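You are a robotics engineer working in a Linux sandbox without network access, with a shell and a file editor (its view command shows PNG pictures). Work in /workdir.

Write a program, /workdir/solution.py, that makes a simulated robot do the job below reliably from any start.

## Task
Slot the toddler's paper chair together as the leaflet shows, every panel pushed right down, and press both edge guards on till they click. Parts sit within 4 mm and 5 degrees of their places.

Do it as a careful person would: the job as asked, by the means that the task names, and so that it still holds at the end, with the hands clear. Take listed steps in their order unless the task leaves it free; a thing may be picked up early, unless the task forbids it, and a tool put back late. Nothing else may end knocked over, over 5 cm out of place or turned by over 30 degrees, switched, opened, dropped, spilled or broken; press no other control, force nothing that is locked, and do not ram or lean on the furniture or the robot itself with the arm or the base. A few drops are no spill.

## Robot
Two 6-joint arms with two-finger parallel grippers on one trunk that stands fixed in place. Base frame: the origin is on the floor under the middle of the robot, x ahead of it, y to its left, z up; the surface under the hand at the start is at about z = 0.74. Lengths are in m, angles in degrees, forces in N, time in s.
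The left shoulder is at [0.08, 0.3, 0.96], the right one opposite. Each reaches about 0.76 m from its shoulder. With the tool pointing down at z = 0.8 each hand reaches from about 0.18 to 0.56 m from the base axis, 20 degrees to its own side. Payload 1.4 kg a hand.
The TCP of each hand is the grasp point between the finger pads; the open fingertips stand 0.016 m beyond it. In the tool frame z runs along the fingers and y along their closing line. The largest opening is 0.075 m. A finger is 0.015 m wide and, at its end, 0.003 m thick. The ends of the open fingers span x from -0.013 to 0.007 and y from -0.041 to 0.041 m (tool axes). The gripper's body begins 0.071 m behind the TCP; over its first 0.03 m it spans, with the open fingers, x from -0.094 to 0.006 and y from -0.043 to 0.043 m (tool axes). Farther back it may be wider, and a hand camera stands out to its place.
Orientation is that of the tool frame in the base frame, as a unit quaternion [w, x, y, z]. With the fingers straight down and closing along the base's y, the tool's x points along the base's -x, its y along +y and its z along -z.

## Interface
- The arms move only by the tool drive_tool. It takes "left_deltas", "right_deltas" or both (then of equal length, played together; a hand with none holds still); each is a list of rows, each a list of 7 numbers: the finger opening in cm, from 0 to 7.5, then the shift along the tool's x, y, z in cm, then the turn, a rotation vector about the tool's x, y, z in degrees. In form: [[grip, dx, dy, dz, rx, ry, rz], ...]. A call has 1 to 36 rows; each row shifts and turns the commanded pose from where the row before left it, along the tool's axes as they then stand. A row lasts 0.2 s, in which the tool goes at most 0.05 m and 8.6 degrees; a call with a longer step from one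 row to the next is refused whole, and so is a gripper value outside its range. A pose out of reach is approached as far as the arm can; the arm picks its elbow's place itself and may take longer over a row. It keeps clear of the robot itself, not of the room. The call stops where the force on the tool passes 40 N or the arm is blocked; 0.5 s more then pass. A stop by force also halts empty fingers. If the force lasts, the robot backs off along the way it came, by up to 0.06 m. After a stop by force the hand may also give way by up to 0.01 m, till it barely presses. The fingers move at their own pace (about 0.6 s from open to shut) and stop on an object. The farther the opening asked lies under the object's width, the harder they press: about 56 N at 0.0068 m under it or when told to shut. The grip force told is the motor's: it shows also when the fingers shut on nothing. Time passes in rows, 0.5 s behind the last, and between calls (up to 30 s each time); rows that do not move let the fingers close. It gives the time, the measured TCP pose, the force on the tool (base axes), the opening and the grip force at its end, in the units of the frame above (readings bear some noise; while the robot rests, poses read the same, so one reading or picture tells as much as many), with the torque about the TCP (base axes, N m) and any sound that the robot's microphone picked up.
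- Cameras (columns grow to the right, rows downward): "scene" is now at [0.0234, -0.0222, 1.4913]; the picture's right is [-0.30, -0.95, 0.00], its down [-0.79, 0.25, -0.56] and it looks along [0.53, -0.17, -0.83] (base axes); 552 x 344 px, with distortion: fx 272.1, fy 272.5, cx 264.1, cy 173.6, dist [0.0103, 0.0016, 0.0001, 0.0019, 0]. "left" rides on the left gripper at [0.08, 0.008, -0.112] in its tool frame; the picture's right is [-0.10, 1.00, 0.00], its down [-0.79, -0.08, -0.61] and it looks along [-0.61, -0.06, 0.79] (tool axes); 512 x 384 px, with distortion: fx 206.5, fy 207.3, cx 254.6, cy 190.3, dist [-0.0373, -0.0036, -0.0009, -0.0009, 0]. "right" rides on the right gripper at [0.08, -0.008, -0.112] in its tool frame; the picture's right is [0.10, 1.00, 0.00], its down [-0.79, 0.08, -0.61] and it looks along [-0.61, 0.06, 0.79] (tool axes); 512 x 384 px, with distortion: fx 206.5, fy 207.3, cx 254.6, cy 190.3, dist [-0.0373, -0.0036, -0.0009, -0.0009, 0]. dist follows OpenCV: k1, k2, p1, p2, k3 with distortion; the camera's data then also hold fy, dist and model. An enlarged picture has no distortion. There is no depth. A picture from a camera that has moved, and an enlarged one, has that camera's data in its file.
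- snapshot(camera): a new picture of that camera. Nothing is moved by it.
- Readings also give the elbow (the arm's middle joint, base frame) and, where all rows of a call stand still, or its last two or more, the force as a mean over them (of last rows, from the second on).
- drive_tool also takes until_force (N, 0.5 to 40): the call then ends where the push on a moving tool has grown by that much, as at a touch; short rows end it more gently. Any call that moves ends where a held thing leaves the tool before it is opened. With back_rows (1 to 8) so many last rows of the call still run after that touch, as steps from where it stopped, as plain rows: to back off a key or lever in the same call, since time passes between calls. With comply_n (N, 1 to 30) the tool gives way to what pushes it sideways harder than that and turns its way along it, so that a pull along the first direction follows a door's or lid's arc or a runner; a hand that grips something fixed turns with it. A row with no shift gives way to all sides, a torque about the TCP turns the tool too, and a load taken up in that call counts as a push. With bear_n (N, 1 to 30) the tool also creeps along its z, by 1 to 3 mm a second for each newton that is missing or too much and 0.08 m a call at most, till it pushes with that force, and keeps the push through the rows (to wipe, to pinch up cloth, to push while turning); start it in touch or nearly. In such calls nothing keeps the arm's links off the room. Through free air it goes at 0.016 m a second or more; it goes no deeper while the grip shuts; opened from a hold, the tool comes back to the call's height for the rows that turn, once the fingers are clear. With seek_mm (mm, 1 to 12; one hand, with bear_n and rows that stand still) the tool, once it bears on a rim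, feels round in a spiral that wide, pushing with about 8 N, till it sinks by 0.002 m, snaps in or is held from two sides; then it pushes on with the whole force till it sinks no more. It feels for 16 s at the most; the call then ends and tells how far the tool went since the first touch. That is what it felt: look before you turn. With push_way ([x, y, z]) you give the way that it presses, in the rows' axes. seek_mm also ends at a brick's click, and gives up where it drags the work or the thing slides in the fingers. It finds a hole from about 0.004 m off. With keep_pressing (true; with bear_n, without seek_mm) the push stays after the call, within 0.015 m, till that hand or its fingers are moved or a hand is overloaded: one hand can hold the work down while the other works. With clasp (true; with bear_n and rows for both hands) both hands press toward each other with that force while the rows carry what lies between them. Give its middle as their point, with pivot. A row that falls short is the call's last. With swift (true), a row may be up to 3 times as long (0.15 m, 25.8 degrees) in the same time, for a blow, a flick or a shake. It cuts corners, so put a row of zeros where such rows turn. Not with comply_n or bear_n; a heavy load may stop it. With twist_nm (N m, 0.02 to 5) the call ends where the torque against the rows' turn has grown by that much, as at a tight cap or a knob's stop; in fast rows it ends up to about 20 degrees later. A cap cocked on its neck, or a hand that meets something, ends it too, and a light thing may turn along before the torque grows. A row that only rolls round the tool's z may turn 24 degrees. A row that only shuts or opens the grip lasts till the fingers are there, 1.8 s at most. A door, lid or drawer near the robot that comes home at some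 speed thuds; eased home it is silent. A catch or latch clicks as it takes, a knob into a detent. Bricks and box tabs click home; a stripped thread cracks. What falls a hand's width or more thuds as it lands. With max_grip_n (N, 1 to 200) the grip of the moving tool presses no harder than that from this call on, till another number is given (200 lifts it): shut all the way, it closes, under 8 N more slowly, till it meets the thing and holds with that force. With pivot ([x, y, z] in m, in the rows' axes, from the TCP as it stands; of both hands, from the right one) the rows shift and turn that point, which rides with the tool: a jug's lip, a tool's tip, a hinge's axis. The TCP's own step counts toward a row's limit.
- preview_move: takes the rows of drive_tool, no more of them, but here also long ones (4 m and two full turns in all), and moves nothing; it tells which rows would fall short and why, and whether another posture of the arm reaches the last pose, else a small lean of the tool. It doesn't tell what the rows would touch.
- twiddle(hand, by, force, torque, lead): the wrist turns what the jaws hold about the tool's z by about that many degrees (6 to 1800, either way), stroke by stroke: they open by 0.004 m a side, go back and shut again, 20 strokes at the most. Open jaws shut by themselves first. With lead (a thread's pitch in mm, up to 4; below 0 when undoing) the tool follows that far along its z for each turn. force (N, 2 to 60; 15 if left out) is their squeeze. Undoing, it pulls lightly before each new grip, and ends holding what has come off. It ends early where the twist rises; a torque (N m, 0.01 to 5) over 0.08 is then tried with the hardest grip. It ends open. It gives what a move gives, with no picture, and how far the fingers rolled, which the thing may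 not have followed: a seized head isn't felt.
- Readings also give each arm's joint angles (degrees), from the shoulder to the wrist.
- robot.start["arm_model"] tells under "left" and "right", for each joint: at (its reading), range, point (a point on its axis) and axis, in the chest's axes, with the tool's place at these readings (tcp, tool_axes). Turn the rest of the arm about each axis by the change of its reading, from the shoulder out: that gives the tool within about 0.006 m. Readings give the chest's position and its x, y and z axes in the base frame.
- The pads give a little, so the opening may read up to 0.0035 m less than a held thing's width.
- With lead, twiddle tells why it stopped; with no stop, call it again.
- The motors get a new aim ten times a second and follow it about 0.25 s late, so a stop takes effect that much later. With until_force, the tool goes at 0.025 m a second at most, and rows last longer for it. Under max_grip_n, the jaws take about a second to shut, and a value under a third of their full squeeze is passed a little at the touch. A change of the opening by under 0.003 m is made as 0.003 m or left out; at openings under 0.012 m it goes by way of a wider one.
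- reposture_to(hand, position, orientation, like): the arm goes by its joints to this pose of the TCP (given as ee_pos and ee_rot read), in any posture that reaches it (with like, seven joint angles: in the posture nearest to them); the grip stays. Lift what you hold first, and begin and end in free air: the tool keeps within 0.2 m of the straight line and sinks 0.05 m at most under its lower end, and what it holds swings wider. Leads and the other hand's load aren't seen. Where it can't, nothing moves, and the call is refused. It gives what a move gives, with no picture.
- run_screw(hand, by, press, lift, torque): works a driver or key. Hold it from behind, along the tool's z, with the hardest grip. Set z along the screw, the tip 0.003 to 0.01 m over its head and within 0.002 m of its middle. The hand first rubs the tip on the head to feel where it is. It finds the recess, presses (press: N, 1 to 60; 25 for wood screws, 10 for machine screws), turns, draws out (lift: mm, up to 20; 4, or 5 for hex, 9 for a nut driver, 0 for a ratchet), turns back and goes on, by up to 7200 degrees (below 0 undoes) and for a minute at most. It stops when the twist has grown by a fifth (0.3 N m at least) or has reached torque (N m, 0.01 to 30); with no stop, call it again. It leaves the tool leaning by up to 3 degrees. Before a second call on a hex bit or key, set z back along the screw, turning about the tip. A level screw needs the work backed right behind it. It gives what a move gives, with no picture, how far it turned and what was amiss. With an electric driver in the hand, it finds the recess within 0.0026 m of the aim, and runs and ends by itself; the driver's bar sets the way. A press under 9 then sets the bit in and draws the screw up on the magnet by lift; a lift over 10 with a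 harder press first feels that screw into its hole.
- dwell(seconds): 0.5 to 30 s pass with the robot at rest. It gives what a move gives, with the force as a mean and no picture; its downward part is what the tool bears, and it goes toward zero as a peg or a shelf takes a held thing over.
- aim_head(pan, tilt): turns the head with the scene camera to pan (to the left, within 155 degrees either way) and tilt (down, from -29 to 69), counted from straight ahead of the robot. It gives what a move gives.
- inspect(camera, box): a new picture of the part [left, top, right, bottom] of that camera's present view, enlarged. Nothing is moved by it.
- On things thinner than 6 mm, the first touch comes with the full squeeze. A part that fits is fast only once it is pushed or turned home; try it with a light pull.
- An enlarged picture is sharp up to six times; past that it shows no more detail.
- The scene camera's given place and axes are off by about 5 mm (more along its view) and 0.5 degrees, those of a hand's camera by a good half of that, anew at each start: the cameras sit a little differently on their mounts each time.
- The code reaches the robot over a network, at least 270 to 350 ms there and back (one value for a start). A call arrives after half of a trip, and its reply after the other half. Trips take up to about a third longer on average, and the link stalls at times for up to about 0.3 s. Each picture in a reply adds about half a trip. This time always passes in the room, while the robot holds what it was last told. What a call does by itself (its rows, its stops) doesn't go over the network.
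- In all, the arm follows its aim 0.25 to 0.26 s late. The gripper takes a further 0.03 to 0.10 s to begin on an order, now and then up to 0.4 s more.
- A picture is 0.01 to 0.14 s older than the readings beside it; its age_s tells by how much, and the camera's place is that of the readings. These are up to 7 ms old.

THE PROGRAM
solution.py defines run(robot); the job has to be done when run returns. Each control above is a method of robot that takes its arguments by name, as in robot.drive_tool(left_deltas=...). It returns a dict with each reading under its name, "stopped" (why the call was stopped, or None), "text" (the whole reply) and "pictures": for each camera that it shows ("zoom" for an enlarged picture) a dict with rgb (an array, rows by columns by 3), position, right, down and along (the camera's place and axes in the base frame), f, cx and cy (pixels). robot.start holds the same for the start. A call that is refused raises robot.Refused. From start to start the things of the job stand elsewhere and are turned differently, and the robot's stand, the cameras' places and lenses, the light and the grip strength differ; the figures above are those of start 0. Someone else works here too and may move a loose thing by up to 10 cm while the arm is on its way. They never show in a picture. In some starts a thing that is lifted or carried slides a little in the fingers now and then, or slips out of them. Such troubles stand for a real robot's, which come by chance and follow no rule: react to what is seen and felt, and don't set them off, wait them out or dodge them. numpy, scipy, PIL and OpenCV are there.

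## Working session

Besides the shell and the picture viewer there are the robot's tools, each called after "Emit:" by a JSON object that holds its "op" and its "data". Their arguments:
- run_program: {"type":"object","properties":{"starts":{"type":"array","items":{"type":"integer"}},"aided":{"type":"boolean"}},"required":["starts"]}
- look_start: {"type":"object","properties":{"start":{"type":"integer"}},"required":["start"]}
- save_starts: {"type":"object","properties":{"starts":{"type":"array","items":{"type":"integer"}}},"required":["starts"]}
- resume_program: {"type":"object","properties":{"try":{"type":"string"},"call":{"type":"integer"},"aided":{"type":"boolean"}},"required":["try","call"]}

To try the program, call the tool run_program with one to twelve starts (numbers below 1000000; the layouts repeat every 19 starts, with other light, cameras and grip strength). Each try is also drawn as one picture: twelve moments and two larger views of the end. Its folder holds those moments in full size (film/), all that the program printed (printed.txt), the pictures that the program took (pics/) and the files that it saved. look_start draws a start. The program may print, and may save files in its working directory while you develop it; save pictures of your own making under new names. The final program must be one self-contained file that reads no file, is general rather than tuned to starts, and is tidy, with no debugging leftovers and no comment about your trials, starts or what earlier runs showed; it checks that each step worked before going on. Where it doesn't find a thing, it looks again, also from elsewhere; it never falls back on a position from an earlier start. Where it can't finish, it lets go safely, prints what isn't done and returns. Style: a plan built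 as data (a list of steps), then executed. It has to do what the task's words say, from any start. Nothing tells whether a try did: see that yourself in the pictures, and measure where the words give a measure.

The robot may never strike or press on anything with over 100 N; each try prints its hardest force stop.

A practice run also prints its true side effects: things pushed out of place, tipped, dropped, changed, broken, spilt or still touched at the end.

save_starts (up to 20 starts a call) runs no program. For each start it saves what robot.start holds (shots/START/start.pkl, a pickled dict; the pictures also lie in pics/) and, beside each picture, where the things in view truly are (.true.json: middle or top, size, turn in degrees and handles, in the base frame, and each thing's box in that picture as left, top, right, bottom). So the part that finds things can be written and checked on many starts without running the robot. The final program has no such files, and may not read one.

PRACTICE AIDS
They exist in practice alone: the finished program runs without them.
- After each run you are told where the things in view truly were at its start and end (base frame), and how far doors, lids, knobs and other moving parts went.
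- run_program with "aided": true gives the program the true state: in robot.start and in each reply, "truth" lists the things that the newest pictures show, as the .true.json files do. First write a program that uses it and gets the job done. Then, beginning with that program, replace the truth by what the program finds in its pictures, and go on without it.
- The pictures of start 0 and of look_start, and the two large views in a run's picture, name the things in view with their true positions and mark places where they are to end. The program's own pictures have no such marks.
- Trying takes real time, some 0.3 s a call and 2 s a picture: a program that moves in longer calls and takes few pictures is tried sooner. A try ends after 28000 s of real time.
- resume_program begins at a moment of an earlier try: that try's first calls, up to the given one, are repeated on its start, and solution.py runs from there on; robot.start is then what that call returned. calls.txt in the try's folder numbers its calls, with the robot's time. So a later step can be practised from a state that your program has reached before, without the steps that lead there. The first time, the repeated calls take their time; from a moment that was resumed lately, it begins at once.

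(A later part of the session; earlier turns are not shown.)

```bash
cd /workdir/dev; cat src/80_guards.py
```

```text
# ---------------------------------------------------------------- edge guards

RESTS = [pose(X * roll * DEG, Z * height * MM) for roll, height in ((0, 8.5), (90, 6.5), (-90, 6.5), (180, 8.5))]
LYING_SPREAD = spread(2.5, 3)
SIDEWAYS_SPREAD = spread([3, 0.3, 3], [0.3, 1.5, 0.3])
GUARD_DEPTH = 0.012
CLICK_FORCES = (27, 33, 36, 38)


def floor_under(cell, view, pixel):
    """The height of seat, stand or table, whichever a small thing at this pixel lies on."""
    for body, height, half in ((cell.frame, SEAT_TOP, (0.135, 0.15)), (cell.stand, PLATE, STAND.hull[1, :2])):
        floor = TABLE_TOP + height * MM
        local = apply(inverse(body.T), view.on_level(pixel, floor + 0.008)[0])
        seated = body is cell.stand or any(part.shape is CHANNEL for part in cell.group(body))
        if seated and (abs(local[:2]) < half).all():
            return floor
    return TABLE_TOP


def green_spots(cell, view):
    """The pixels of each green patch that no known thing accounts for, largest first."""
    mask = (view.colour_map("green") > 0.4).astype(np.uint8)
    for body in cell.things:
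        if body.colour == "green":
            outline = cv2.convexHull(view.project(body.corners()).astype(np.int32))
            cv2.fillConvexPoly(mask, outline, 0)
            cv2.polylines(mask, [outline], True, 0, 5)
    count, labels = cv2.connectedComponents(cv2.morphologyEx(mask, cv2.MORPH_OPEN, np.ones((2, 2), np.uint8)))
    spots = [np.argwhere(labels == k)[:, ::-1] for k in range(1, count)]
    return sorted((s for s in spots if 60 < len(s) * (850 / view.f) ** 2 < 2500), key=len, reverse=True)


def guard_faces(T, eye, rays):
    """For each ray, a number for the face of a guard that it meets; 0 for none."""
    start, rays = apply(inverse(T), eye), (rays @ T[:3, :3])[:, None] + 1e-9
    ends = (GUARD.boxes[:, 0] - start) / rays, (GUARD.boxes[:, 1] - start) / rays
    entries = np.minimum(*ends)
    depths = np.where(entries.max(2) < np.maximum(*ends).min(2), entries.max(2), 9)
    index, box = np.arange(len(rays)), depths.argmin(1)
    axis = entries[index, box].argmax(1)
    inner = abs(start[axis] + depths[index, box] * rays[index, 0, axis]) < GUARD.hull[1, axis] - MM
    return (depths[index, box] < 9) * (1 + axis + 3 * inner)


def seam_lead(view, T):
    """For a guard on its side: how much plainer a seam shows next to its closed edge, where it belongs, than opposite."""
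    across = np.outer((1, -1), np.arange(3.25, 6.1, 0.25))[..., None, None] * Z
    points = apply(T, (across + np.linspace(-14, 14, 29)[:, None] * X + Y * 6.3 * T[2, 1]) * MM)
    tones = cv2.remap(view.tones[..., 1], view.project(points).reshape(-1, 29, 2).astype(np.float32), None, cv2.INTER_LINEAR)
    tones = tones.mean(1).reshape(2, -1)
    closed, opened = abs(2 * tones[:, 3:-3] - tones[:, 6:] - tones[:, :-6]).max(1)
    return (closed - opened) * abs(T[2, 1])


def fit_guard(cell, view, spot):
    """The pose of a guard, on any of its faces at about a spot, that best explains the picture; and how well, up to 1."""
    outline = view.project(apply(spot, np.array(list(itertools.product((-25, 25), (-14, 14), (0, 19)))) * MM))
    pixels = np.argwhere(cv2.fillConvexPoly(np.zeros(view.size[::-1]), cv2.convexHull(outline.astype(np.int32)), 1))[:, ::-1]
    pixels, eye = pixels[::len(pixels) // 4000 + 1], view.T[:3, 3]
    others = [body for body in cell.things + view.covers if body.on or body.shape is not GUARD]
    pixels = pixels[~hidden(view.on_level(pixels, spot[2, 3] + 0.017), eye, others)]
    red, tone, _ = view.tones[pixels[:, 1], pixels[:, 0]].T
    green, rays = np.clip((tone - red - 0.2) / 0.15, 0, 1), view.rays(pixels)

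    def merit(T):
        faces = guard_faces(T, eye, rays)
        means = np.bincount(faces, green * tone, 7) / (np.bincount(faces, green, 7) + 1e-6)
        means[4:] = means[4:].clip(None, means[1:4].max() - 0.4)
        alike = np.exp(-((tone - means[faces]) / 0.3) ** 2)
        return (green * (faces > 0) * alike).sum() / (np.maximum(green, faces > 0).sum() + 1e-6)

    fits = []
    for rest, swing in itertools.product(RESTS, (-15, 15)):
        T = spot @ pose(Z * swing * DEG)
        best = merit(T @ rest)
        for size in (3, 3, 3, 1.5, 1.5, 1.5, 0.7, 0.7, 0.3):
            for step in np.vstack([np.diag(spread(size, 3 * size))[[0, 1, 5]] * sign for sign in (1, -1)]):
                value = merit(moved(T, step) @ rest)
                if value > best:
                    best, T = value, moved(T, step)
        fits.append((best + 4 * np.clip(seam_lead(view, T @ rest), -0.03, 0), T @ rest))
    print("   fits", np.round([max(a[0], b[0]) for a, b in zip(fits[::2], fits[1::2])], 2))
    return max(fits, key=lambda fit: fit[0])


def spot_of(cell, view, patch):
    """The place and direction of a small long patch, on what it lies on."""
    floor = floor_under(cell, view, patch.mean(0))
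    points = view.on_level(patch, floor + 0.01)[:, :2]
    along = np.linalg.eigh(np.cov(points.T))[1][:, 1]
    return pose(Z * np.arctan2(along[1], along[0]), [*points.mean(0), floor])


def find_guards(cell):
    """Finds the guards that lie loose, first at the stand's front, then farther round."""
    cell.things = [b for b in cell.things if b.on or b.shape is not GUARD]
    for body, x, half in ((cell.stand, -0.1, 0.13), (cell.frame, 0, 0.25), (cell.stand, 0, 0.28)):
        square = apply(body.T, list(itertools.product((x - half, x + half), (-half, half), [0])))
        view = cell.head_view(square)
        for patch in green_spots(cell, view)[:4]:
            close = cell.head_view(view.on_level(patch, TABLE_TOP))
            for spot in [spot_of(cell, close, patch) for patch in green_spots(cell, close)[:2]]:
                merit, T = fit_guard(cell, close, spot)
                print("   guard", round(merit, 2), T[:3, 3].round(3), round(heading(T) / DEG), T[2, :3].round(1))
                if merit > 0.72:
                    cell.things.append(Body("guard", GUARD, T, "green"))
            if sum(b.shape is GUARD for b in cell.things) >= 2:
                return cell.waiting("guard")
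    return cell.waiting("guard")


def guard_grips():
    """Tool poses on a guard by its sides or ends, the openings that they need, and what each costs."""
    options = list(itertools.product((0, 180, 90, -90), range(-180, 180, 10)))
    grips = np.array([backed(top_grip([0, 0, 0], tilt * DEG, spin * DEG), 0.011) for spin, tilt in options])
    return grips, np.array([0.013 if spin in (0, 180) else 0.036 for spin, _ in options])


def clear_of(floor, poses, gap=1.5 * MM):
    """Tool poses raised where the fingers would come closer to a floor than gap."""
    poses = np.array(poses).reshape(-1, 4, 4)
    poses[:, 2, 3] += (floor + gap - carried(poses, FINGER_OUTLINE)[..., 2].min(1)).clip(0, 0.008)
    return poses


def bottom_of(T):
    return apply(T, GUARD.corners)[:, 2].min()


def plan_guard_move(cell, guard, place):
    """The next move on the easiest way of a guard to its post: hand, grip, width, and where to set it down.

    It may have to be stood on the seat and taken anew, to turn it over or to reach the post.
    """
    grips, widths = guard_grips()
    spots = [(x, y) for x in (-115, -60) for y in (-90, -30, 30, 90)]
    rests = [guard.T, *(cell.frame.T @ place @ way for way in (np.eye(4), HALF_TURN))]
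    rests += [cell.frame.T @ in_chair(x, y, SEAT_TOP, yaw) @ rest
              for (x, y), yaw, rest in itertools.product(spots, range(0, 360, 20), RESTS[:3]) if x < -100 or yaw % 60 == 0]
    poses = np.array([clear_of(bottom_of(T), T @ grips) for T in rests])
    obstacles, costs = cell.fixtures(guard), np.full((2, len(rests), len(grips)), np.inf)
    for (h, hand), width in itertools.product(enumerate(cell.hands), set(widths)):
        some = poses[:, widths == width].reshape(-1, 4, 4)
        ease = hand.ease((raised(some, 0.035), width + 0.024, []), (some, width + 0.024, obstacles)).reshape(len(rests), -1)
        costs[h][:, widths == width] = np.where(ease > 2, 6 / ease.clip(2, 9) + (width > 0.02) * 0.2, np.inf)
    for h, post, g in zip(*np.nonzero(np.isfinite(costs[:, 1:3]))):
        hand = cell.hands[h]
        q = hand.offsets.reading(poses[1 + post, g])[0][0]
        costs[h, 1 + post, g] += 25 * np.linalg.norm(twist(*hand.arm.forward([q, hand.leaning(q, -10 * Z)])[0])[:3])
    to_go = np.full(len(rests), np.inf)
    to_go[1:3] = 0
    for _ in range(3):
        onward = costs + to_go[:, None]
        whole = costs + onward.min(1, keepdims=True) + 1
        to_go[3:] = whole.min((0, 2))[3:]
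    h, g = np.unravel_index(whole[:, 0].argmin(), (2, len(grips)))
    if guard.on:
        h, g = cell.hands.index(guard.on), np.einsum("nij,ji->n", grips[:, :3, :3], guard.on.hold[:3, :3]).argmax()
    rest = 1 + onward[h, 1:, g].argmin()
    if not np.isfinite(onward[h, rest, g] if guard.on else whole[h, 0, g]):
        raise Trouble("no way is found to bring a guard to its post")
    return cell.hands[h], grips[g], widths[g], inverse(cell.frame.T) @ rests[rest]


def look_at_guard(cell, hand, guard):
    middle = guard.T[:3, 3]
    look(cell, hand, cube_round(middle, 0.08), [] if hand.load else [(guard, LYING_SPREAD)], cube_round(middle))


def at_guard(guard, grip, height=0.0):
    return raised(clear_of(bottom_of(guard.T), raised(guard.T @ grip, -0.002))[0], height)


def take_guard(cell, hand, guard, grip, width):
    hand.travel(at_guard(guard, grip, 0.04), width + 0.024)
    close_in(hand, lambda: at_guard(guard, grip, 0.028), lambda: look_at_guard(cell, hand, guard), 4 * MM)
    reach_for(hand, guard, at_guard(guard, grip))
    hand.take(guard, close_on(hand, guard, Grip(grip, Z, width, width + 0.024, 200, 0)))
    hand.straight(raised(hand.where(), 0.04))


def set_guard_down(cell, hand, guard, rest):
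    def at_rest(height=0.0):
        return raised(clear_of(bottom_of(cell.frame.T @ rest), cell.frame.T @ rest @ inverse(hand.hold))[0], height)

    hand.travel(at_rest(0.035))
    with contextlib.suppress(Unclear):
        close_in(hand, lambda: at_rest(0.02), lambda: look_at_guard(cell, hand, guard), 6 * MM)
    hand.straight(at_rest(-0.002), until_force=8)
    let_go(hand, None, 0.02)
    hand.straight(raised(hand.where(), 0.035))


def watch_guard(cell, watcher, guard):
    middle = guard.T[:3, 3]
    if cell.measure(watcher, guard, SIDEWAYS_SPREAD, cube_round(middle, 0.08), cube_round(middle, 0.04)) < 0.45:
        raise Unclear("the guard is not seen over its post")


def click_guard_on(cell, hand, guard, place):
    """Sets the held guard on its post while the other hand watches, and pushes ever harder till it clicks."""
    watcher = cell.other(hand)

    def above(height):
        return holding(cell, hand, place, height)

    def look_anew():
        look_at_guard(cell, hand, guard)
        watch_guard(cell, watcher, guard)

    def set_on():
        lower_in(cell, hand, place, [(GUARD_DEPTH, ACROSS)], 0.001, look_anew, 1.5 * MM)

    def centre():
        for within in (1.8, 1.8, 2.2, 3):
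            watch_guard(cell, watcher, guard)
            tell("on")
            along, _, up = twist(cell.frame.T @ place, guard.T)[:3]
            if abs(along) < within * MM and up < 0.007:
                return
            if abs(along) > 0.005:
                hand.rise(0.03)
                set_on()
            else:
                for height in (0.006, 0.005, 0):
                    hand.straight(above(height), onward=True)
        raise Trouble("the guard does not sit on its post")

    def level():
        """Lets the guard settle on its post between loosened fingers, and takes it again."""
        along = twist(cell.frame.T @ place, guard.T)[0]
        let_go(hand, None, 0.008)
        guard.T = cell.frame.T @ place @ shift([along, 0, 0.002])
        hand.settle(at_guard(guard, hand.last_grip.T), 2 * MM)
        hand.take(guard, close_on(hand, guard, hand.last_grip))

    def tell(*what):
        print("   press", *what, (twist(cell.frame.T @ place, guard.T) * [1e3, 1e3, 1e3, 57, 57, 57]).round(1), hand.tells("contact_force"), cell.heard)

    cell.heard = ""
    post_watcher(cell, watcher, place[:3, 3], hand.bodies_at(above(0.06), above(0)))
    set_on()
    for force in CLICK_FORCES:
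        centre()
        if force > CLICK_FORCES[0]:
            level()
            centre()
        hand.push(force * cell.frame.T[:3, :3] @ [-0.05, -0.07 * np.sign(place[1, 3]), -1])
        tell(force)
        if "snap" in cell.heard or "click" in cell.heard:
            let_go(hand, cell.frame, 0.02)
            guard.T = cell.frame.T @ place
            return hand.rise(0.035)
    raise Trouble("the guard does not click")


def choose_guard(cell, place):
    """The guard in a hand, or else the nearest one that can be brought to a post; and its next move."""
    if cell.holder():
        return cell.holder().load, plan_guard_move(cell, cell.holder().load, place)
    for hand in cell.hands:
        hand.park()
    for guard in sorted(find_guards(cell), key=lambda guard: np.linalg.norm((guard.T - cell.frame.T @ place)[1:3, 3])):
        with contextlib.suppress(Trouble):
            return guard, plan_guard_move(cell, guard, place)
    raise Trouble("no guard can be brought to its post")


def put_guard_on(cell, _, place):
    """Brings a guard to a post, by way of the seat where need be, and presses it on."""
    for _ in range(6):
        if cell.placed("guard", place):
            return
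        guard, (hand, grip, width, rest) = choose_guard(cell, place)
        print("   move", hand.side, width, grip[:3, 2].round(2), rest[:3, 3].round(3), round(heading(rest) / DEG), rest[2, :3].round())
        if not hand.load:
            take_guard(cell, hand, guard, grip, width)
        if rest[2, 3] > 0.3:
            click_guard_on(cell, hand, guard, rest)
        else:
            set_guard_down(cell, hand, guard, rest)
    raise Trouble("the guard does not get to its post")
```

```bash
cd /workdir/dev; cat src/65_grips.py; cat src/75_slats.py
```

```text
# ---------------------------------------------------------------- grips

HALF_TURN = pose(Z * np.pi)
RACKED_SPREAD = spread([3, 1, 0.5], [1.5, 0.3, 0.4])
LOOSE_SPREAD = spread([4, 3, 1.5], [3, 0.4, 1.5])
# T and the way back are in the part's axes; with a final grip the part can be brought to its place
Grip = collections.namedtuple("Grip", "T back width opening force cost final", defaults=[False])


class Kind:
    """How a kind of part is taken from above and slotted in (mm, N)."""

    def __init__(self, side, width, opening, depth, spots, catches=(), release=-1, force=200):
        self.side, self.spots, self.force = side, spots, force
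        self.width, self.opening, self.depth, self.release = (v * MM for v in (width, opening, depth, release))
        self.catches = np.array(catches) * MM


KINDS = {BAR: Kind("left", 6, 26, 14, (-90, -76, -44, -30, -16, 16, 30, 44, 76, 90), (90, 45)),
         RIB: Kind("left", 6, 26, 14, (-75, -25, 25, 75), (70, 35)),
         SLAT: Kind("left", 6, 26, 14, range(-120, 121, 15)),
         CHANNEL: Kind("right", 48, 63, -3, range(-120, 121, 15), (47, 22), 15, 30)}
PINCHES = {  # other ways to hold a part: closing line, width, opening, and the x, y and z of spots between the fingers
    BAR: [(X, 52, 56, [30], [0], (22, 38)), (X, 22, 26, [135], [0], (-38, -15)), (Y, 6, 20, (30, 90, 139), [0], (40, -40))],
    RIB: [(X, 34, 46, [25], [0], (18, 28)), (X, 34, 38, [75], [0], [28]), (X, 29, 33, [93.5], [0], [-28]),
          (Z, 70, 75, (25, 58), [0], [0]), (Y, 6, 20, (25, 62, 103), [0], (30, -30))],
    SLAT: [(Z, 52, 66, (0, 30, 60, 90, 137), [0], [0]), (X, 22, 26, [135], [0], [-18]),
           (Y, 6, 20, (20, 60, 100, 139), [0], (21, -21))],
    CHANNEL: [(Z, 53, 67, (30, 90, 137), (-14, 14), [0]), (Y, 48, 63, (30, 90, 137), [0], (-14, 14))]}
EDGE_FORCE = 30


def raised(T, height):
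    return shift(Z * height) @ T


def backed(T, distance):
    return T @ shift(-Z * distance)


def lean_of(part):
    return np.arctan2(part.T[2, 1], part.T[2, 2])


def righted(part, height):
    """In a part's axes: its pose if it were stood up straight about its middle line at some height."""
    return pose(-X * lean_of(part), Z * height) @ shift(-Z * height)


def tool_poses(T, grips, distance=0.0):
    """The tool's poses for these grips on a part at pose T, drawn back by a distance."""
    poses = np.array([grip.T for grip in grips])
    poses[:, :3, 3] += distance * np.array([grip.back for grip in grips])
    return T @ poses


def fitting(shape, grips):
    """Those grips at which the gripper's body and camera are clear of the part."""
    balls = hand_balls(0)
    balls = balls[balls[:, 2] < -0.07]
    balls[-1, 3] += 0.015
    gaps = clearance(carried(tool_poses(np.eye(4), grips), balls), balls[:, 3], [Body("part", shape, np.eye(4))])
    return list(itertools.compress(grips, gaps > 4 * MM))


@functools.cache
def top_grips(shape):
    """Grips on a part's faces from above."""
    kind = KINDS[shape]
    return fitting(shape, [Grip(top_grip([spot * MM, 0, shape.hull[1, 2] - kind.depth], tilt * DEG, spin * DEG), Z,
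                                kind.width, kind.opening, kind.force, abs(spot) / 40 + abs(tilt) / 25)
                           for spot, tilt, spin in itertools.product(kind.spots, range(-35, 61, 5), (0, 180))])


@functools.cache
def spare_grips(shape):
    """Grips from all round for a part that has fallen over: across its edges, on a tab, or on the very rim."""
    grips = []
    for line, width, opening, xs, *spots in PINCHES[shape]:
        square = pose(np.c_[np.cross(line, np.roll(line, 1)), line, np.roll(line, 1)])
        for *spot, flip, turn, askew, out in itertools.product(
                {*xs, *(-x for x in xs)}, *spots, (0, 180), range(0, 360, 15), (0, -20, 20) if width < 20 else [0], (7, 13)):
            T = shift(np.array(spot) * MM) @ square @ pose(Y * turn * DEG) @ pose(X * askew * DEG) @ pose(Z * flip * DEG)
            cost = abs(spot[0]) / 40 + 5 * abs(T[0, 2]) + out / 3 + 20 / (opening - width) + abs(askew) / 5
            grips.append(Grip(backed(T, out * MM), -T[:3, 2], width * MM, opening * MM, EDGE_FORCE if width > 6 else 200, cost))
    return fitting(shape, grips)


# ---------------------------------------------------------------- taking a part

def get_bearings(cell, hand, over):
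    """Before a hand's first job: looks down on things from high above, to learn how far its readings are off."""
    if not hand.offsets.seen:
        cell.make_way(hand)
        x, y = min(over.T[0, 3], 0.48), over.T[1, 3]
        options = np.array(list(itertools.product((0, 0.04, 0.08, 0.12), (0, 0.04), (0, 10, 20, 30))))
        poses = np.array([top_grip([x - back, y, 0.96 + up], tilt * DEG) for back, up, tilt in options])
        q, room = hand.offsets.reading(poses)
        ease = np.minimum(room, hand.room(q, cell.obstacles(hand), hand_balls(0.075)) / MM - 30)
        hand.travel(poses[(ease.clip(None, 5) - options @ [20, 20, 0.08]).argmax()])
        cell.observe(hand, over.corners())


def look(cell, hand, points, loose=(), detail=None):
    """Looks with a hand's own camera and the head's, and makes sure that the parts in question are there."""
    views = cell.observe(hand, points, loose, detail)
    for part in [part for part, _ in loose] + ([hand.load] if hand.load else []):
        share, count = agreement(views, [part], cell.things)
        ends, end_count = agreement(views, [part], cell.things, ends_only=True)
        slid = part.shape is CHANNEL and not part.on and end_count >= 8 and ends < 0.5
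        if share < (0.4 if part is hand.load else 0.5) or count < 8 or slid:
            part.on = part.on if part.on in cell.hands else None
            raise Unclear(f"the {part.name} is not where it was")


def close_in(hand, goal, look_anew, within=3 * MM):
    """Looks and corrects till the tool truly stands at the pose that goal() gives."""
    lever = max(0.04, hand.load.shape.hull[1, 0]) if hand.load else 0.14
    for _ in range(4):
        look_anew()
        off = np.linalg.norm(twist(hand.where(), goal()) * [1, 1, 1, lever, lever, lever])
        if off > within:
            hand.straight(goal())
        hand.settle(goal(), within / 3)
        if off < 2 * within:
            return
    raise Trouble(f"the {hand.side} hand does not come to rest in its place")


def reach_for(hand, part, T):
    """Takes the open fingers round a part, or back again if they do not get there freely."""
    start = hand.where()
    way = (T - start)[:3, 3]
    if hand.straight(T, until_force=12) or (T - hand.where())[:3, 3] @ unit(way) > 0.009:
        hand.straight(start)
        raise Trouble(f"the {hand.side} hand met something on its way to the {part.name}")
    hand.settle(T, 1.5 * MM)


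def close_on(hand, part, grip):
    """Shuts the fingers on a part, and returns its pose in the tool. They centre it, and square it if it is thin."""
    hold, hand.last_grip = inverse(hand.where()) @ part.T, grip
    if abs(hand.grip(0, max_grip_n=grip.force) - grip.width + MM) > 3.6 * MM:
        hand.grip(grip.opening)
        raise Trouble(f"the {hand.side} hand did not close on the {part.name}")
    if grip.width < 0.02:
        across = hold[:3, abs(hold[1, :3]).argmax()]
        hold = pose(np.cross(across, Y * np.sign(across[1]))) @ hold
    return shift(-Y * apply(hold, grip.T[:3, 3])[1]) @ hold


def approach(cell, hand, part, grip):
    """Brings a hand by sight to its grip on a part."""
    if part.on:
        play = RACKED_SPREAD if part.on is cell.stand else spread(2, 0.8)
    else:
        play = ON_TABLE if part is cell.frame else LOOSE_SPREAD if part.T[2, 2] > 0.9 else FALLEN_SPREAD
    within = np.clip((grip.opening - grip.width) / 3, 2 * MM, 5 * MM)

    def before(distance):
        return tool_poses(part.T, [grip], distance)[0]

    def look_anew():
        look(cell, hand, part.corners(), [(part, play)])

    hand.travel(before(0.056 + 0.025 * hand.offsets.doubt(before(0))), grip.opening)
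    close_in(hand, lambda: before(0.046), look_anew, within)
    reach_for(hand, part, before(0))
    if not part.on:
        look_anew()
        hand.settle(before(0), within)


def grasp(cell, hand, part, grip):
    approach(cell, hand, part, grip)
    return close_on(hand, part, grip)


def pick_up(cell, hand, part, grip):
    hand.take(part, grasp(cell, hand, part, grip))
    hand.straight(raised(hand.where(), 0.1), 0.15)
    cell.observe(hand, part.corners())


def let_go(hand, on, by=0.012):
    part = hand.load
    hand.load, part.on = None, on
    hand.grip(min(0.075, hand.tells("opening") + by))


# ---------------------------------------------------------------- passing a part from hand to hand

def fingertip_gaps(cell, part, grips):
    """For grips of one opening: how near (mm) the open fingertips come to anything on their way."""
    balls = hand_balls(grips[0].opening)
    tips = balls[balls[:, 2] > -0.03]
    return np.min([clearance(carried(tool_poses(part.T, grips, distance), tips), tips[:, 3], cell.fixtures(), 0.004)
                   for distance in (0, 0.005, 0.012, 0.025)], axis=0) / MM


def takeable(cell, hand, part, grips, slack):
    """Those grips with which a hand can pick a part up, with some slack (mm) to brush past things. Tight ones cost more."""
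    obstacles, result = cell.fixtures(part), []
    for opening, group in itertools.groupby(grips, lambda grip: grip.opening):
        some = list(group)
        poses = tool_poses(part.T, some)
        ease = hand.ease((poses, opening, obstacles), (tool_poses(part.T, some, 0.065), opening, obstacles),
                         (raised(poses, 0.1), opening, []), slack=slack)
        result += [grip._replace(cost=grip.cost + 2 * max(0, 9 - e) + 2 * (4 - gap))
                   for grip, e, gap in zip(some, ease, fingertip_gaps(cell, part, some)) if e > 3 - slack / 2 and gap > -0.7 - slack / 3]
    return result


def grip_pairs(firsts, seconds):
    """Pairs of grips that two hands can have on one part, the cheapest first, each with the gap between the hands."""
    if not firsts or not seconds:
        return []
    firsts = sorted(firsts, key=lambda grip: grip.cost)
    balls, pairs = hand_balls(seconds[0].opening), []
    takers = np.hstack([carried(tool_poses(np.eye(4), seconds, distance), balls) for distance in (0, 0.06)])
    for k in np.unique(np.geomspace(1, len(firsts), 20000 // len(seconds)).astype(int)) - 1:
        giver = [Body("hand", shape, tool_poses(np.eye(4), [firsts[k]], distance)[0])
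                 for shape in (hand_shape(firsts[k].opening), CAMERA_BOOM) for distance in (0, 0.045)]
        gaps = clearance(takers, np.tile(balls[:, 3], 2), giver)
        pairs += [(firsts[k], second, gap) for second, gap in zip(seconds, gaps) if gap > 0.012]
    return sorted(pairs, key=lambda pair: pair[0].cost + pair[1].cost + max(0, 33 - pair[2] / MM) / 2)


def plan_meeting(cell, giver, part, pairs):
    """A pair of grips for the giver and the other hand, and a pose in the air at which both can hold a part so."""
    taker, obstacles = cell.other(giver), cell.fixtures(part)
    level = np.array([pose(Z * yaw * DEG, at) for *at, yaw in itertools.product(
        np.arange(0.3, 0.55, 0.04), np.arange(-0.12, 0.2, 0.06), (0.97, 1.0, 1.06, 1.12), range(0, 360, 15))])
    for roll in (0, 45, -45, 90, -90):
        places, rooms = level @ pose(X * roll * DEG), {}
        places = places[clearance(carried(places, part.shape.corners), np.zeros(8), obstacles) > 0.03]
        far = np.linalg.norm(places[:, :3, 3] - apply(cell.frame.T, [-0.06, 0, 0.28]), axis=1)
        for first, second, gap in pairs[:200] + pairs[200::len(pairs) // 200 + 1]:
            for hand, grip in ((giver, first), (taker, second)):
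                if (hand, id(grip)) not in rooms:
                    rooms[hand, id(grip)] = np.minimum(*(hand.arm.comfort(tool_poses(places, [grip], d)) for d in (0, 0.06)))
            room = np.minimum(rooms[giver, id(first)], rooms[taker, id(second)]).clip(None, 15)
            for place in places[np.argsort(15 * far - room - 99 * (room > 9))[:min(12, (room > 9).sum())]]:
                giving, q = (place @ first.T)[None], taker.offsets.reading(tool_poses(place, [second]))[0]
                if (clearance(carried(place[None], part.shape.balls), part.shape.balls[:, 3], obstacles)[0] > 0.025
                        and giver.ease((giving, first.opening, obstacles))[0] > 8
                        and taker.ease(*((tool_poses(place, [second], d), second.opening, obstacles) for d in (0, 0.06)))[0] > 8
                        and taker.room(q, giver.bodies_at(*giving), hand_balls(second.opening))[0] > min(0.025, gap - 0.008)):
                    print("   meeting", giver.side, roll, round(heading(place) / DEG), place[:3, 3].round(2), "first", (first.T[:3, 3] / MM).round(), first.T[:3, 2].round(2), round(first.width / MM), round(first.cost, 1), "second", (second.T[:3, 3] / MM).round(), second.T[:3, 2].round(2), second.final, round(gap / MM))
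                    return first, second, place
    return None


def plan_hand_over(cell, part, finals, slack=0):
    """Giver, both grips and meeting place for passing a part on, to one of the other hand's final grips if that can be.

    Failing that, it goes to a grip from which it can be passed back.
    """
    if part.on in cell.hands:
        firsts = {part.on: [part.on.last_grip._replace(T=inverse(part.on.hold))]}
    else:
        grips = top_grips(part.shape) + ([] if part.on else spare_grips(part.shape))
        firsts = {hand: takeable(cell, hand, part, grips, slack) for hand in cell.hands}
    givers = sorted(filter(firsts.get, firsts), key=lambda hand: min(grip.cost for grip in firsts[hand]))
    for direct, giver in itertools.product((True, False), givers):
        seconds = finals[cell.other(giver)]
        if not direct:
            onward = grip_pairs(top_grips(part.shape), (finals[giver] or seconds)[:10])
            seconds = list({id(first): first for first, _, gap in onward if gap > 0.025}.values())
        meeting = plan_meeting(cell, giver, part, grip_pairs(firsts[giver], seconds))
        if meeting:
            return giver, *meeting
    if not slack and not part.on:
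        return plan_hand_over(cell, part, finals, 4)
    raise Trouble(f"no way is found to get hold of the {part.name}")


def pass_along(cell, part, finals):
    """Picks a part up and passes it between the hands till one of them has it by one of its final grips."""
    for hand in cell.hands:
        get_bearings(cell, hand, part.on if part.on is cell.stand and hand is cell.left else cell.frame)
    for _ in range(4):
        giver, first, second, meeting = plan_hand_over(cell, part, finals)
        if not giver.load:
            cell.make_way(giver)
            pick_up(cell, giver, part, first)
            continue
        taker = cell.other(giver)
        cell.make_way(giver)
        giver.travel(meeting @ inverse(giver.hold))
        cell.observe(giver, part.corners())
        hold = grasp(cell, taker, part, second)
        let_go(giver, None, first.opening - first.width + MM)
        taker.take(part, hold)
        giver.straight(shift(part.T[:3, :3] @ first.back * 0.045) @ giver.where())
        if second.final:
            return
    raise Trouble(f"the {part.name} does not get into the right grip")
# ---------------------------------------------------------------- back slats

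SLAT_WIDTH = 0.052
SLAT_NOTCH = 0.016
SLAT_RELEASE = 0.019
HELD_SLAT_SPREAD = spread(4, [1, 1, 1])
SEATED_SLAT_SPREAD = spread([2.5, 0.5, 3], [0.7, 0.8, 0.15])
SLAT_SEATS = [np.eye(4), *(shift([s * 0.005, 0, SLAT_NOTCH]) for s in (-1, 1)),  # home, beside its notches, one end up
              *(pose(Y * s * SLAT_NOTCH / 0.24, Z * SLAT_NOTCH / 2) for s in (-1, 1))]


def slat_stroke(place):
    """How far above its place a slat is clear of its slots."""
    step_top = max(box[1, 2] for box in FRAME.boxes if abs(box[1, 0] - place[0, 3] + 4 * MM) < MM)
    return step_top + SLAT_WIDTH / 2 - place[2, 3]


def plan_edge_grips(cell, slat, place, pitch=5):
    """How easily the right hand gets a slat to its place, and its best grips for that, across the long edges.

    The fingers point only a little down, or the slat may topple between them.
    """
    grips = []
    for spot, swing in itertools.product(range(-30, 31, 15), range(-30, 31, 10)):
        T = backed(pose(Z * swing * DEG, X * spot * MM) @ pose(-X * (90 + pitch) * DEG) @ HALF_TURN, 0.004)
        grips.append(Grip(T, -T[:3, 2], SLAT_WIDTH, 0.075, EDGE_FORCE, abs(spot) / 15 + abs(swing) / 8, True))
    poses, obstacles = tool_poses(cell.frame.T @ place, grips), cell.fixtures(slat)
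    lowest = raised(poses, SLAT_RELEASE + 0.006)  # the lower finger may come close to what is under it
    ease = cell.right.ease((lowest, SLAT_WIDTH + 0.006, obstacles),
                           (backed(lowest, 0.03), SLAT_WIDTH + 0.006, obstacles),
                           (raised(poses, slat_stroke(place) + 0.025), SLAT_WIDTH, obstacles))
    costs = np.array([grip.cost for grip in grips]) + 2 * (12 - ease)
    order = np.argsort(costs)
    return ease[order[0]], [grips[k]._replace(cost=costs[k]) for k in order[:8] if costs[k] < costs.min() + 5]


def slot_mouth(place):
    """The middle of the upper end of a slat's left slot."""
    return np.array([place[0, 3], SIDE_Y * MM, place[2, 3] + slat_stroke(place) - SLAT_WIDTH / 2])


def watch_slat(cell, slat, place, sigma, guesses):
    """Measures a slat from beyond its left end. Returns the share of its edges that agree."""
    mouth = apply(cell.frame.T, slot_mouth(place))
    detail = np.vstack([slat.corners(), cube_round(mouth)])
    return cell.measure(cell.left, slat, sigma, around(cell, slat), detail, guesses)


def find_seated_slat(cell, _, slat, place):
    if cell.left.watching is None:
        cell.make_way(cell.left)
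    post_watcher(cell, cell.left, slot_mouth(place))
    return watch_slat(cell, slat, place, SEATED_SLAT_SPREAD, SLAT_SEATS)


def watch_held_slat(cell, slat, place):
    if watch_slat(cell, slat, place, HELD_SLAT_SPREAD, SLAT_SEATS[:1]) < 0.55:
        raise Unclear(f"the {slat.name} is not seen over its slots")


def draw_out(hand):
    """Draws the lower finger from under a slat. It sinks meanwhile, so that it cannot bind and drag the chair along."""
    T = hand.where()
    back = -unit(T[:3, 2] * [1, 1, 0])
    hand.straight(shift(0.016 * back - 0.004 * Z) @ T, 0.03, onward=True)
    print("   drawn", ((hand.where() - T)[:3, 3] / MM).round(1), round(-np.arcsin(T[2, 2]) / DEG))
    hand.straight(shift(0.012 * back) @ backed(hand.where(), 0.03), 0.05, onward=True)


def release_slat(cell, slat, place):
    """Shifts a slat in its slots till it stands over its notches, and lets it drop into them."""
    hand = cell.right
    for _ in range(3):
        watch_held_slat(cell, slat, place)
        off = twist(cell.frame.T @ place, slat.T)
        print("   over notches", (off * [1e3, 1e3, 1e3, 57, 57, 57]).round(1))
        if abs(off[0]) < 1.5 * MM:
            break
        hand.settle(shift(-off[0] * slat.T[:3, 0] + max(0, SLAT_RELEASE - off[2]) * Z) @ hand.where())
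    let_go(hand, cell.frame, 0.004)
    slat.T = cell.frame.T @ place
    hand.opening += 0.003
    draw_out(hand)


def lower_slat(cell, slat, place):
    """Lowers a slat by its edges till the slots guide it, while the left hand watches."""
    hand, stroke = cell.right, slat_stroke(place)
    busy = hand.bodies_at(holding(cell, hand, place, stroke + 0.04), holding(cell, hand, place))
    post_watcher(cell, cell.left, slot_mouth(place), busy)
    lower_in(cell, hand, place, [(stroke, ALONG), (stroke - SLAT_NOTCH, ACROSS)], SLAT_RELEASE,
             lambda: watch_held_slat(cell, slat, place))
    release_slat(cell, slat, place)


def mend_slat(cell, slat, place):
    """Presses a slat down; one that sits beside its notches is taken by the edges again and moved over them."""
    off, hand, balls = twist(cell.frame.T @ place, slat.T), cell.right, hand_balls(cell.right.opening)
    if clearance(carried(hand.where()[None], balls), balls[:, 3], [slat])[0] < 0.01:
        draw_out(hand)
        return hand
    if off[2] < SLAT_NOTCH - 0.004:
        return press_down(cell, slat, place)
    grip = plan_edge_grips(cell, slat, place, pitch=15)[1][0]
    hand.take(slat, grasp(cell, hand, slat, grip._replace(opening=SLAT_WIDTH + 0.012)))
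    hand.settle(raised(hand.where(), 0.004))
    release_slat(cell, slat, place)
    return hand


def slot_slat(cell, name, place):
    """Brings a back slat to its slots by way of both hands."""
    if not cell.placed(name, place):
        slat = cell.waiting(name)[0]
        if not cell.right.load or not cell.right.last_grip.final:
            ease, grips = plan_edge_grips(cell, slat, place)
            print("   edge grip", round(ease, 1))
            if ease < 0:
                raise Trouble(f"the place of the {name} cannot be reached")
            if slat.on is not cell.stand:
                grips += [grip._replace(T=HALF_TURN @ grip.T, back=HALF_TURN[:3, :3] @ grip.back) for grip in grips]
            pass_along(cell, slat, {cell.left: [], cell.right: grips})
        if cell.right.hold[2, 1] < 0:
            cell.right.take(slat, cell.right.hold @ HALF_TURN)
        lower_slat(cell, slat, place)
    see_home(cell, cell.left, cell.placed(name, place), place, find_seated_slat, mend_slat)
```

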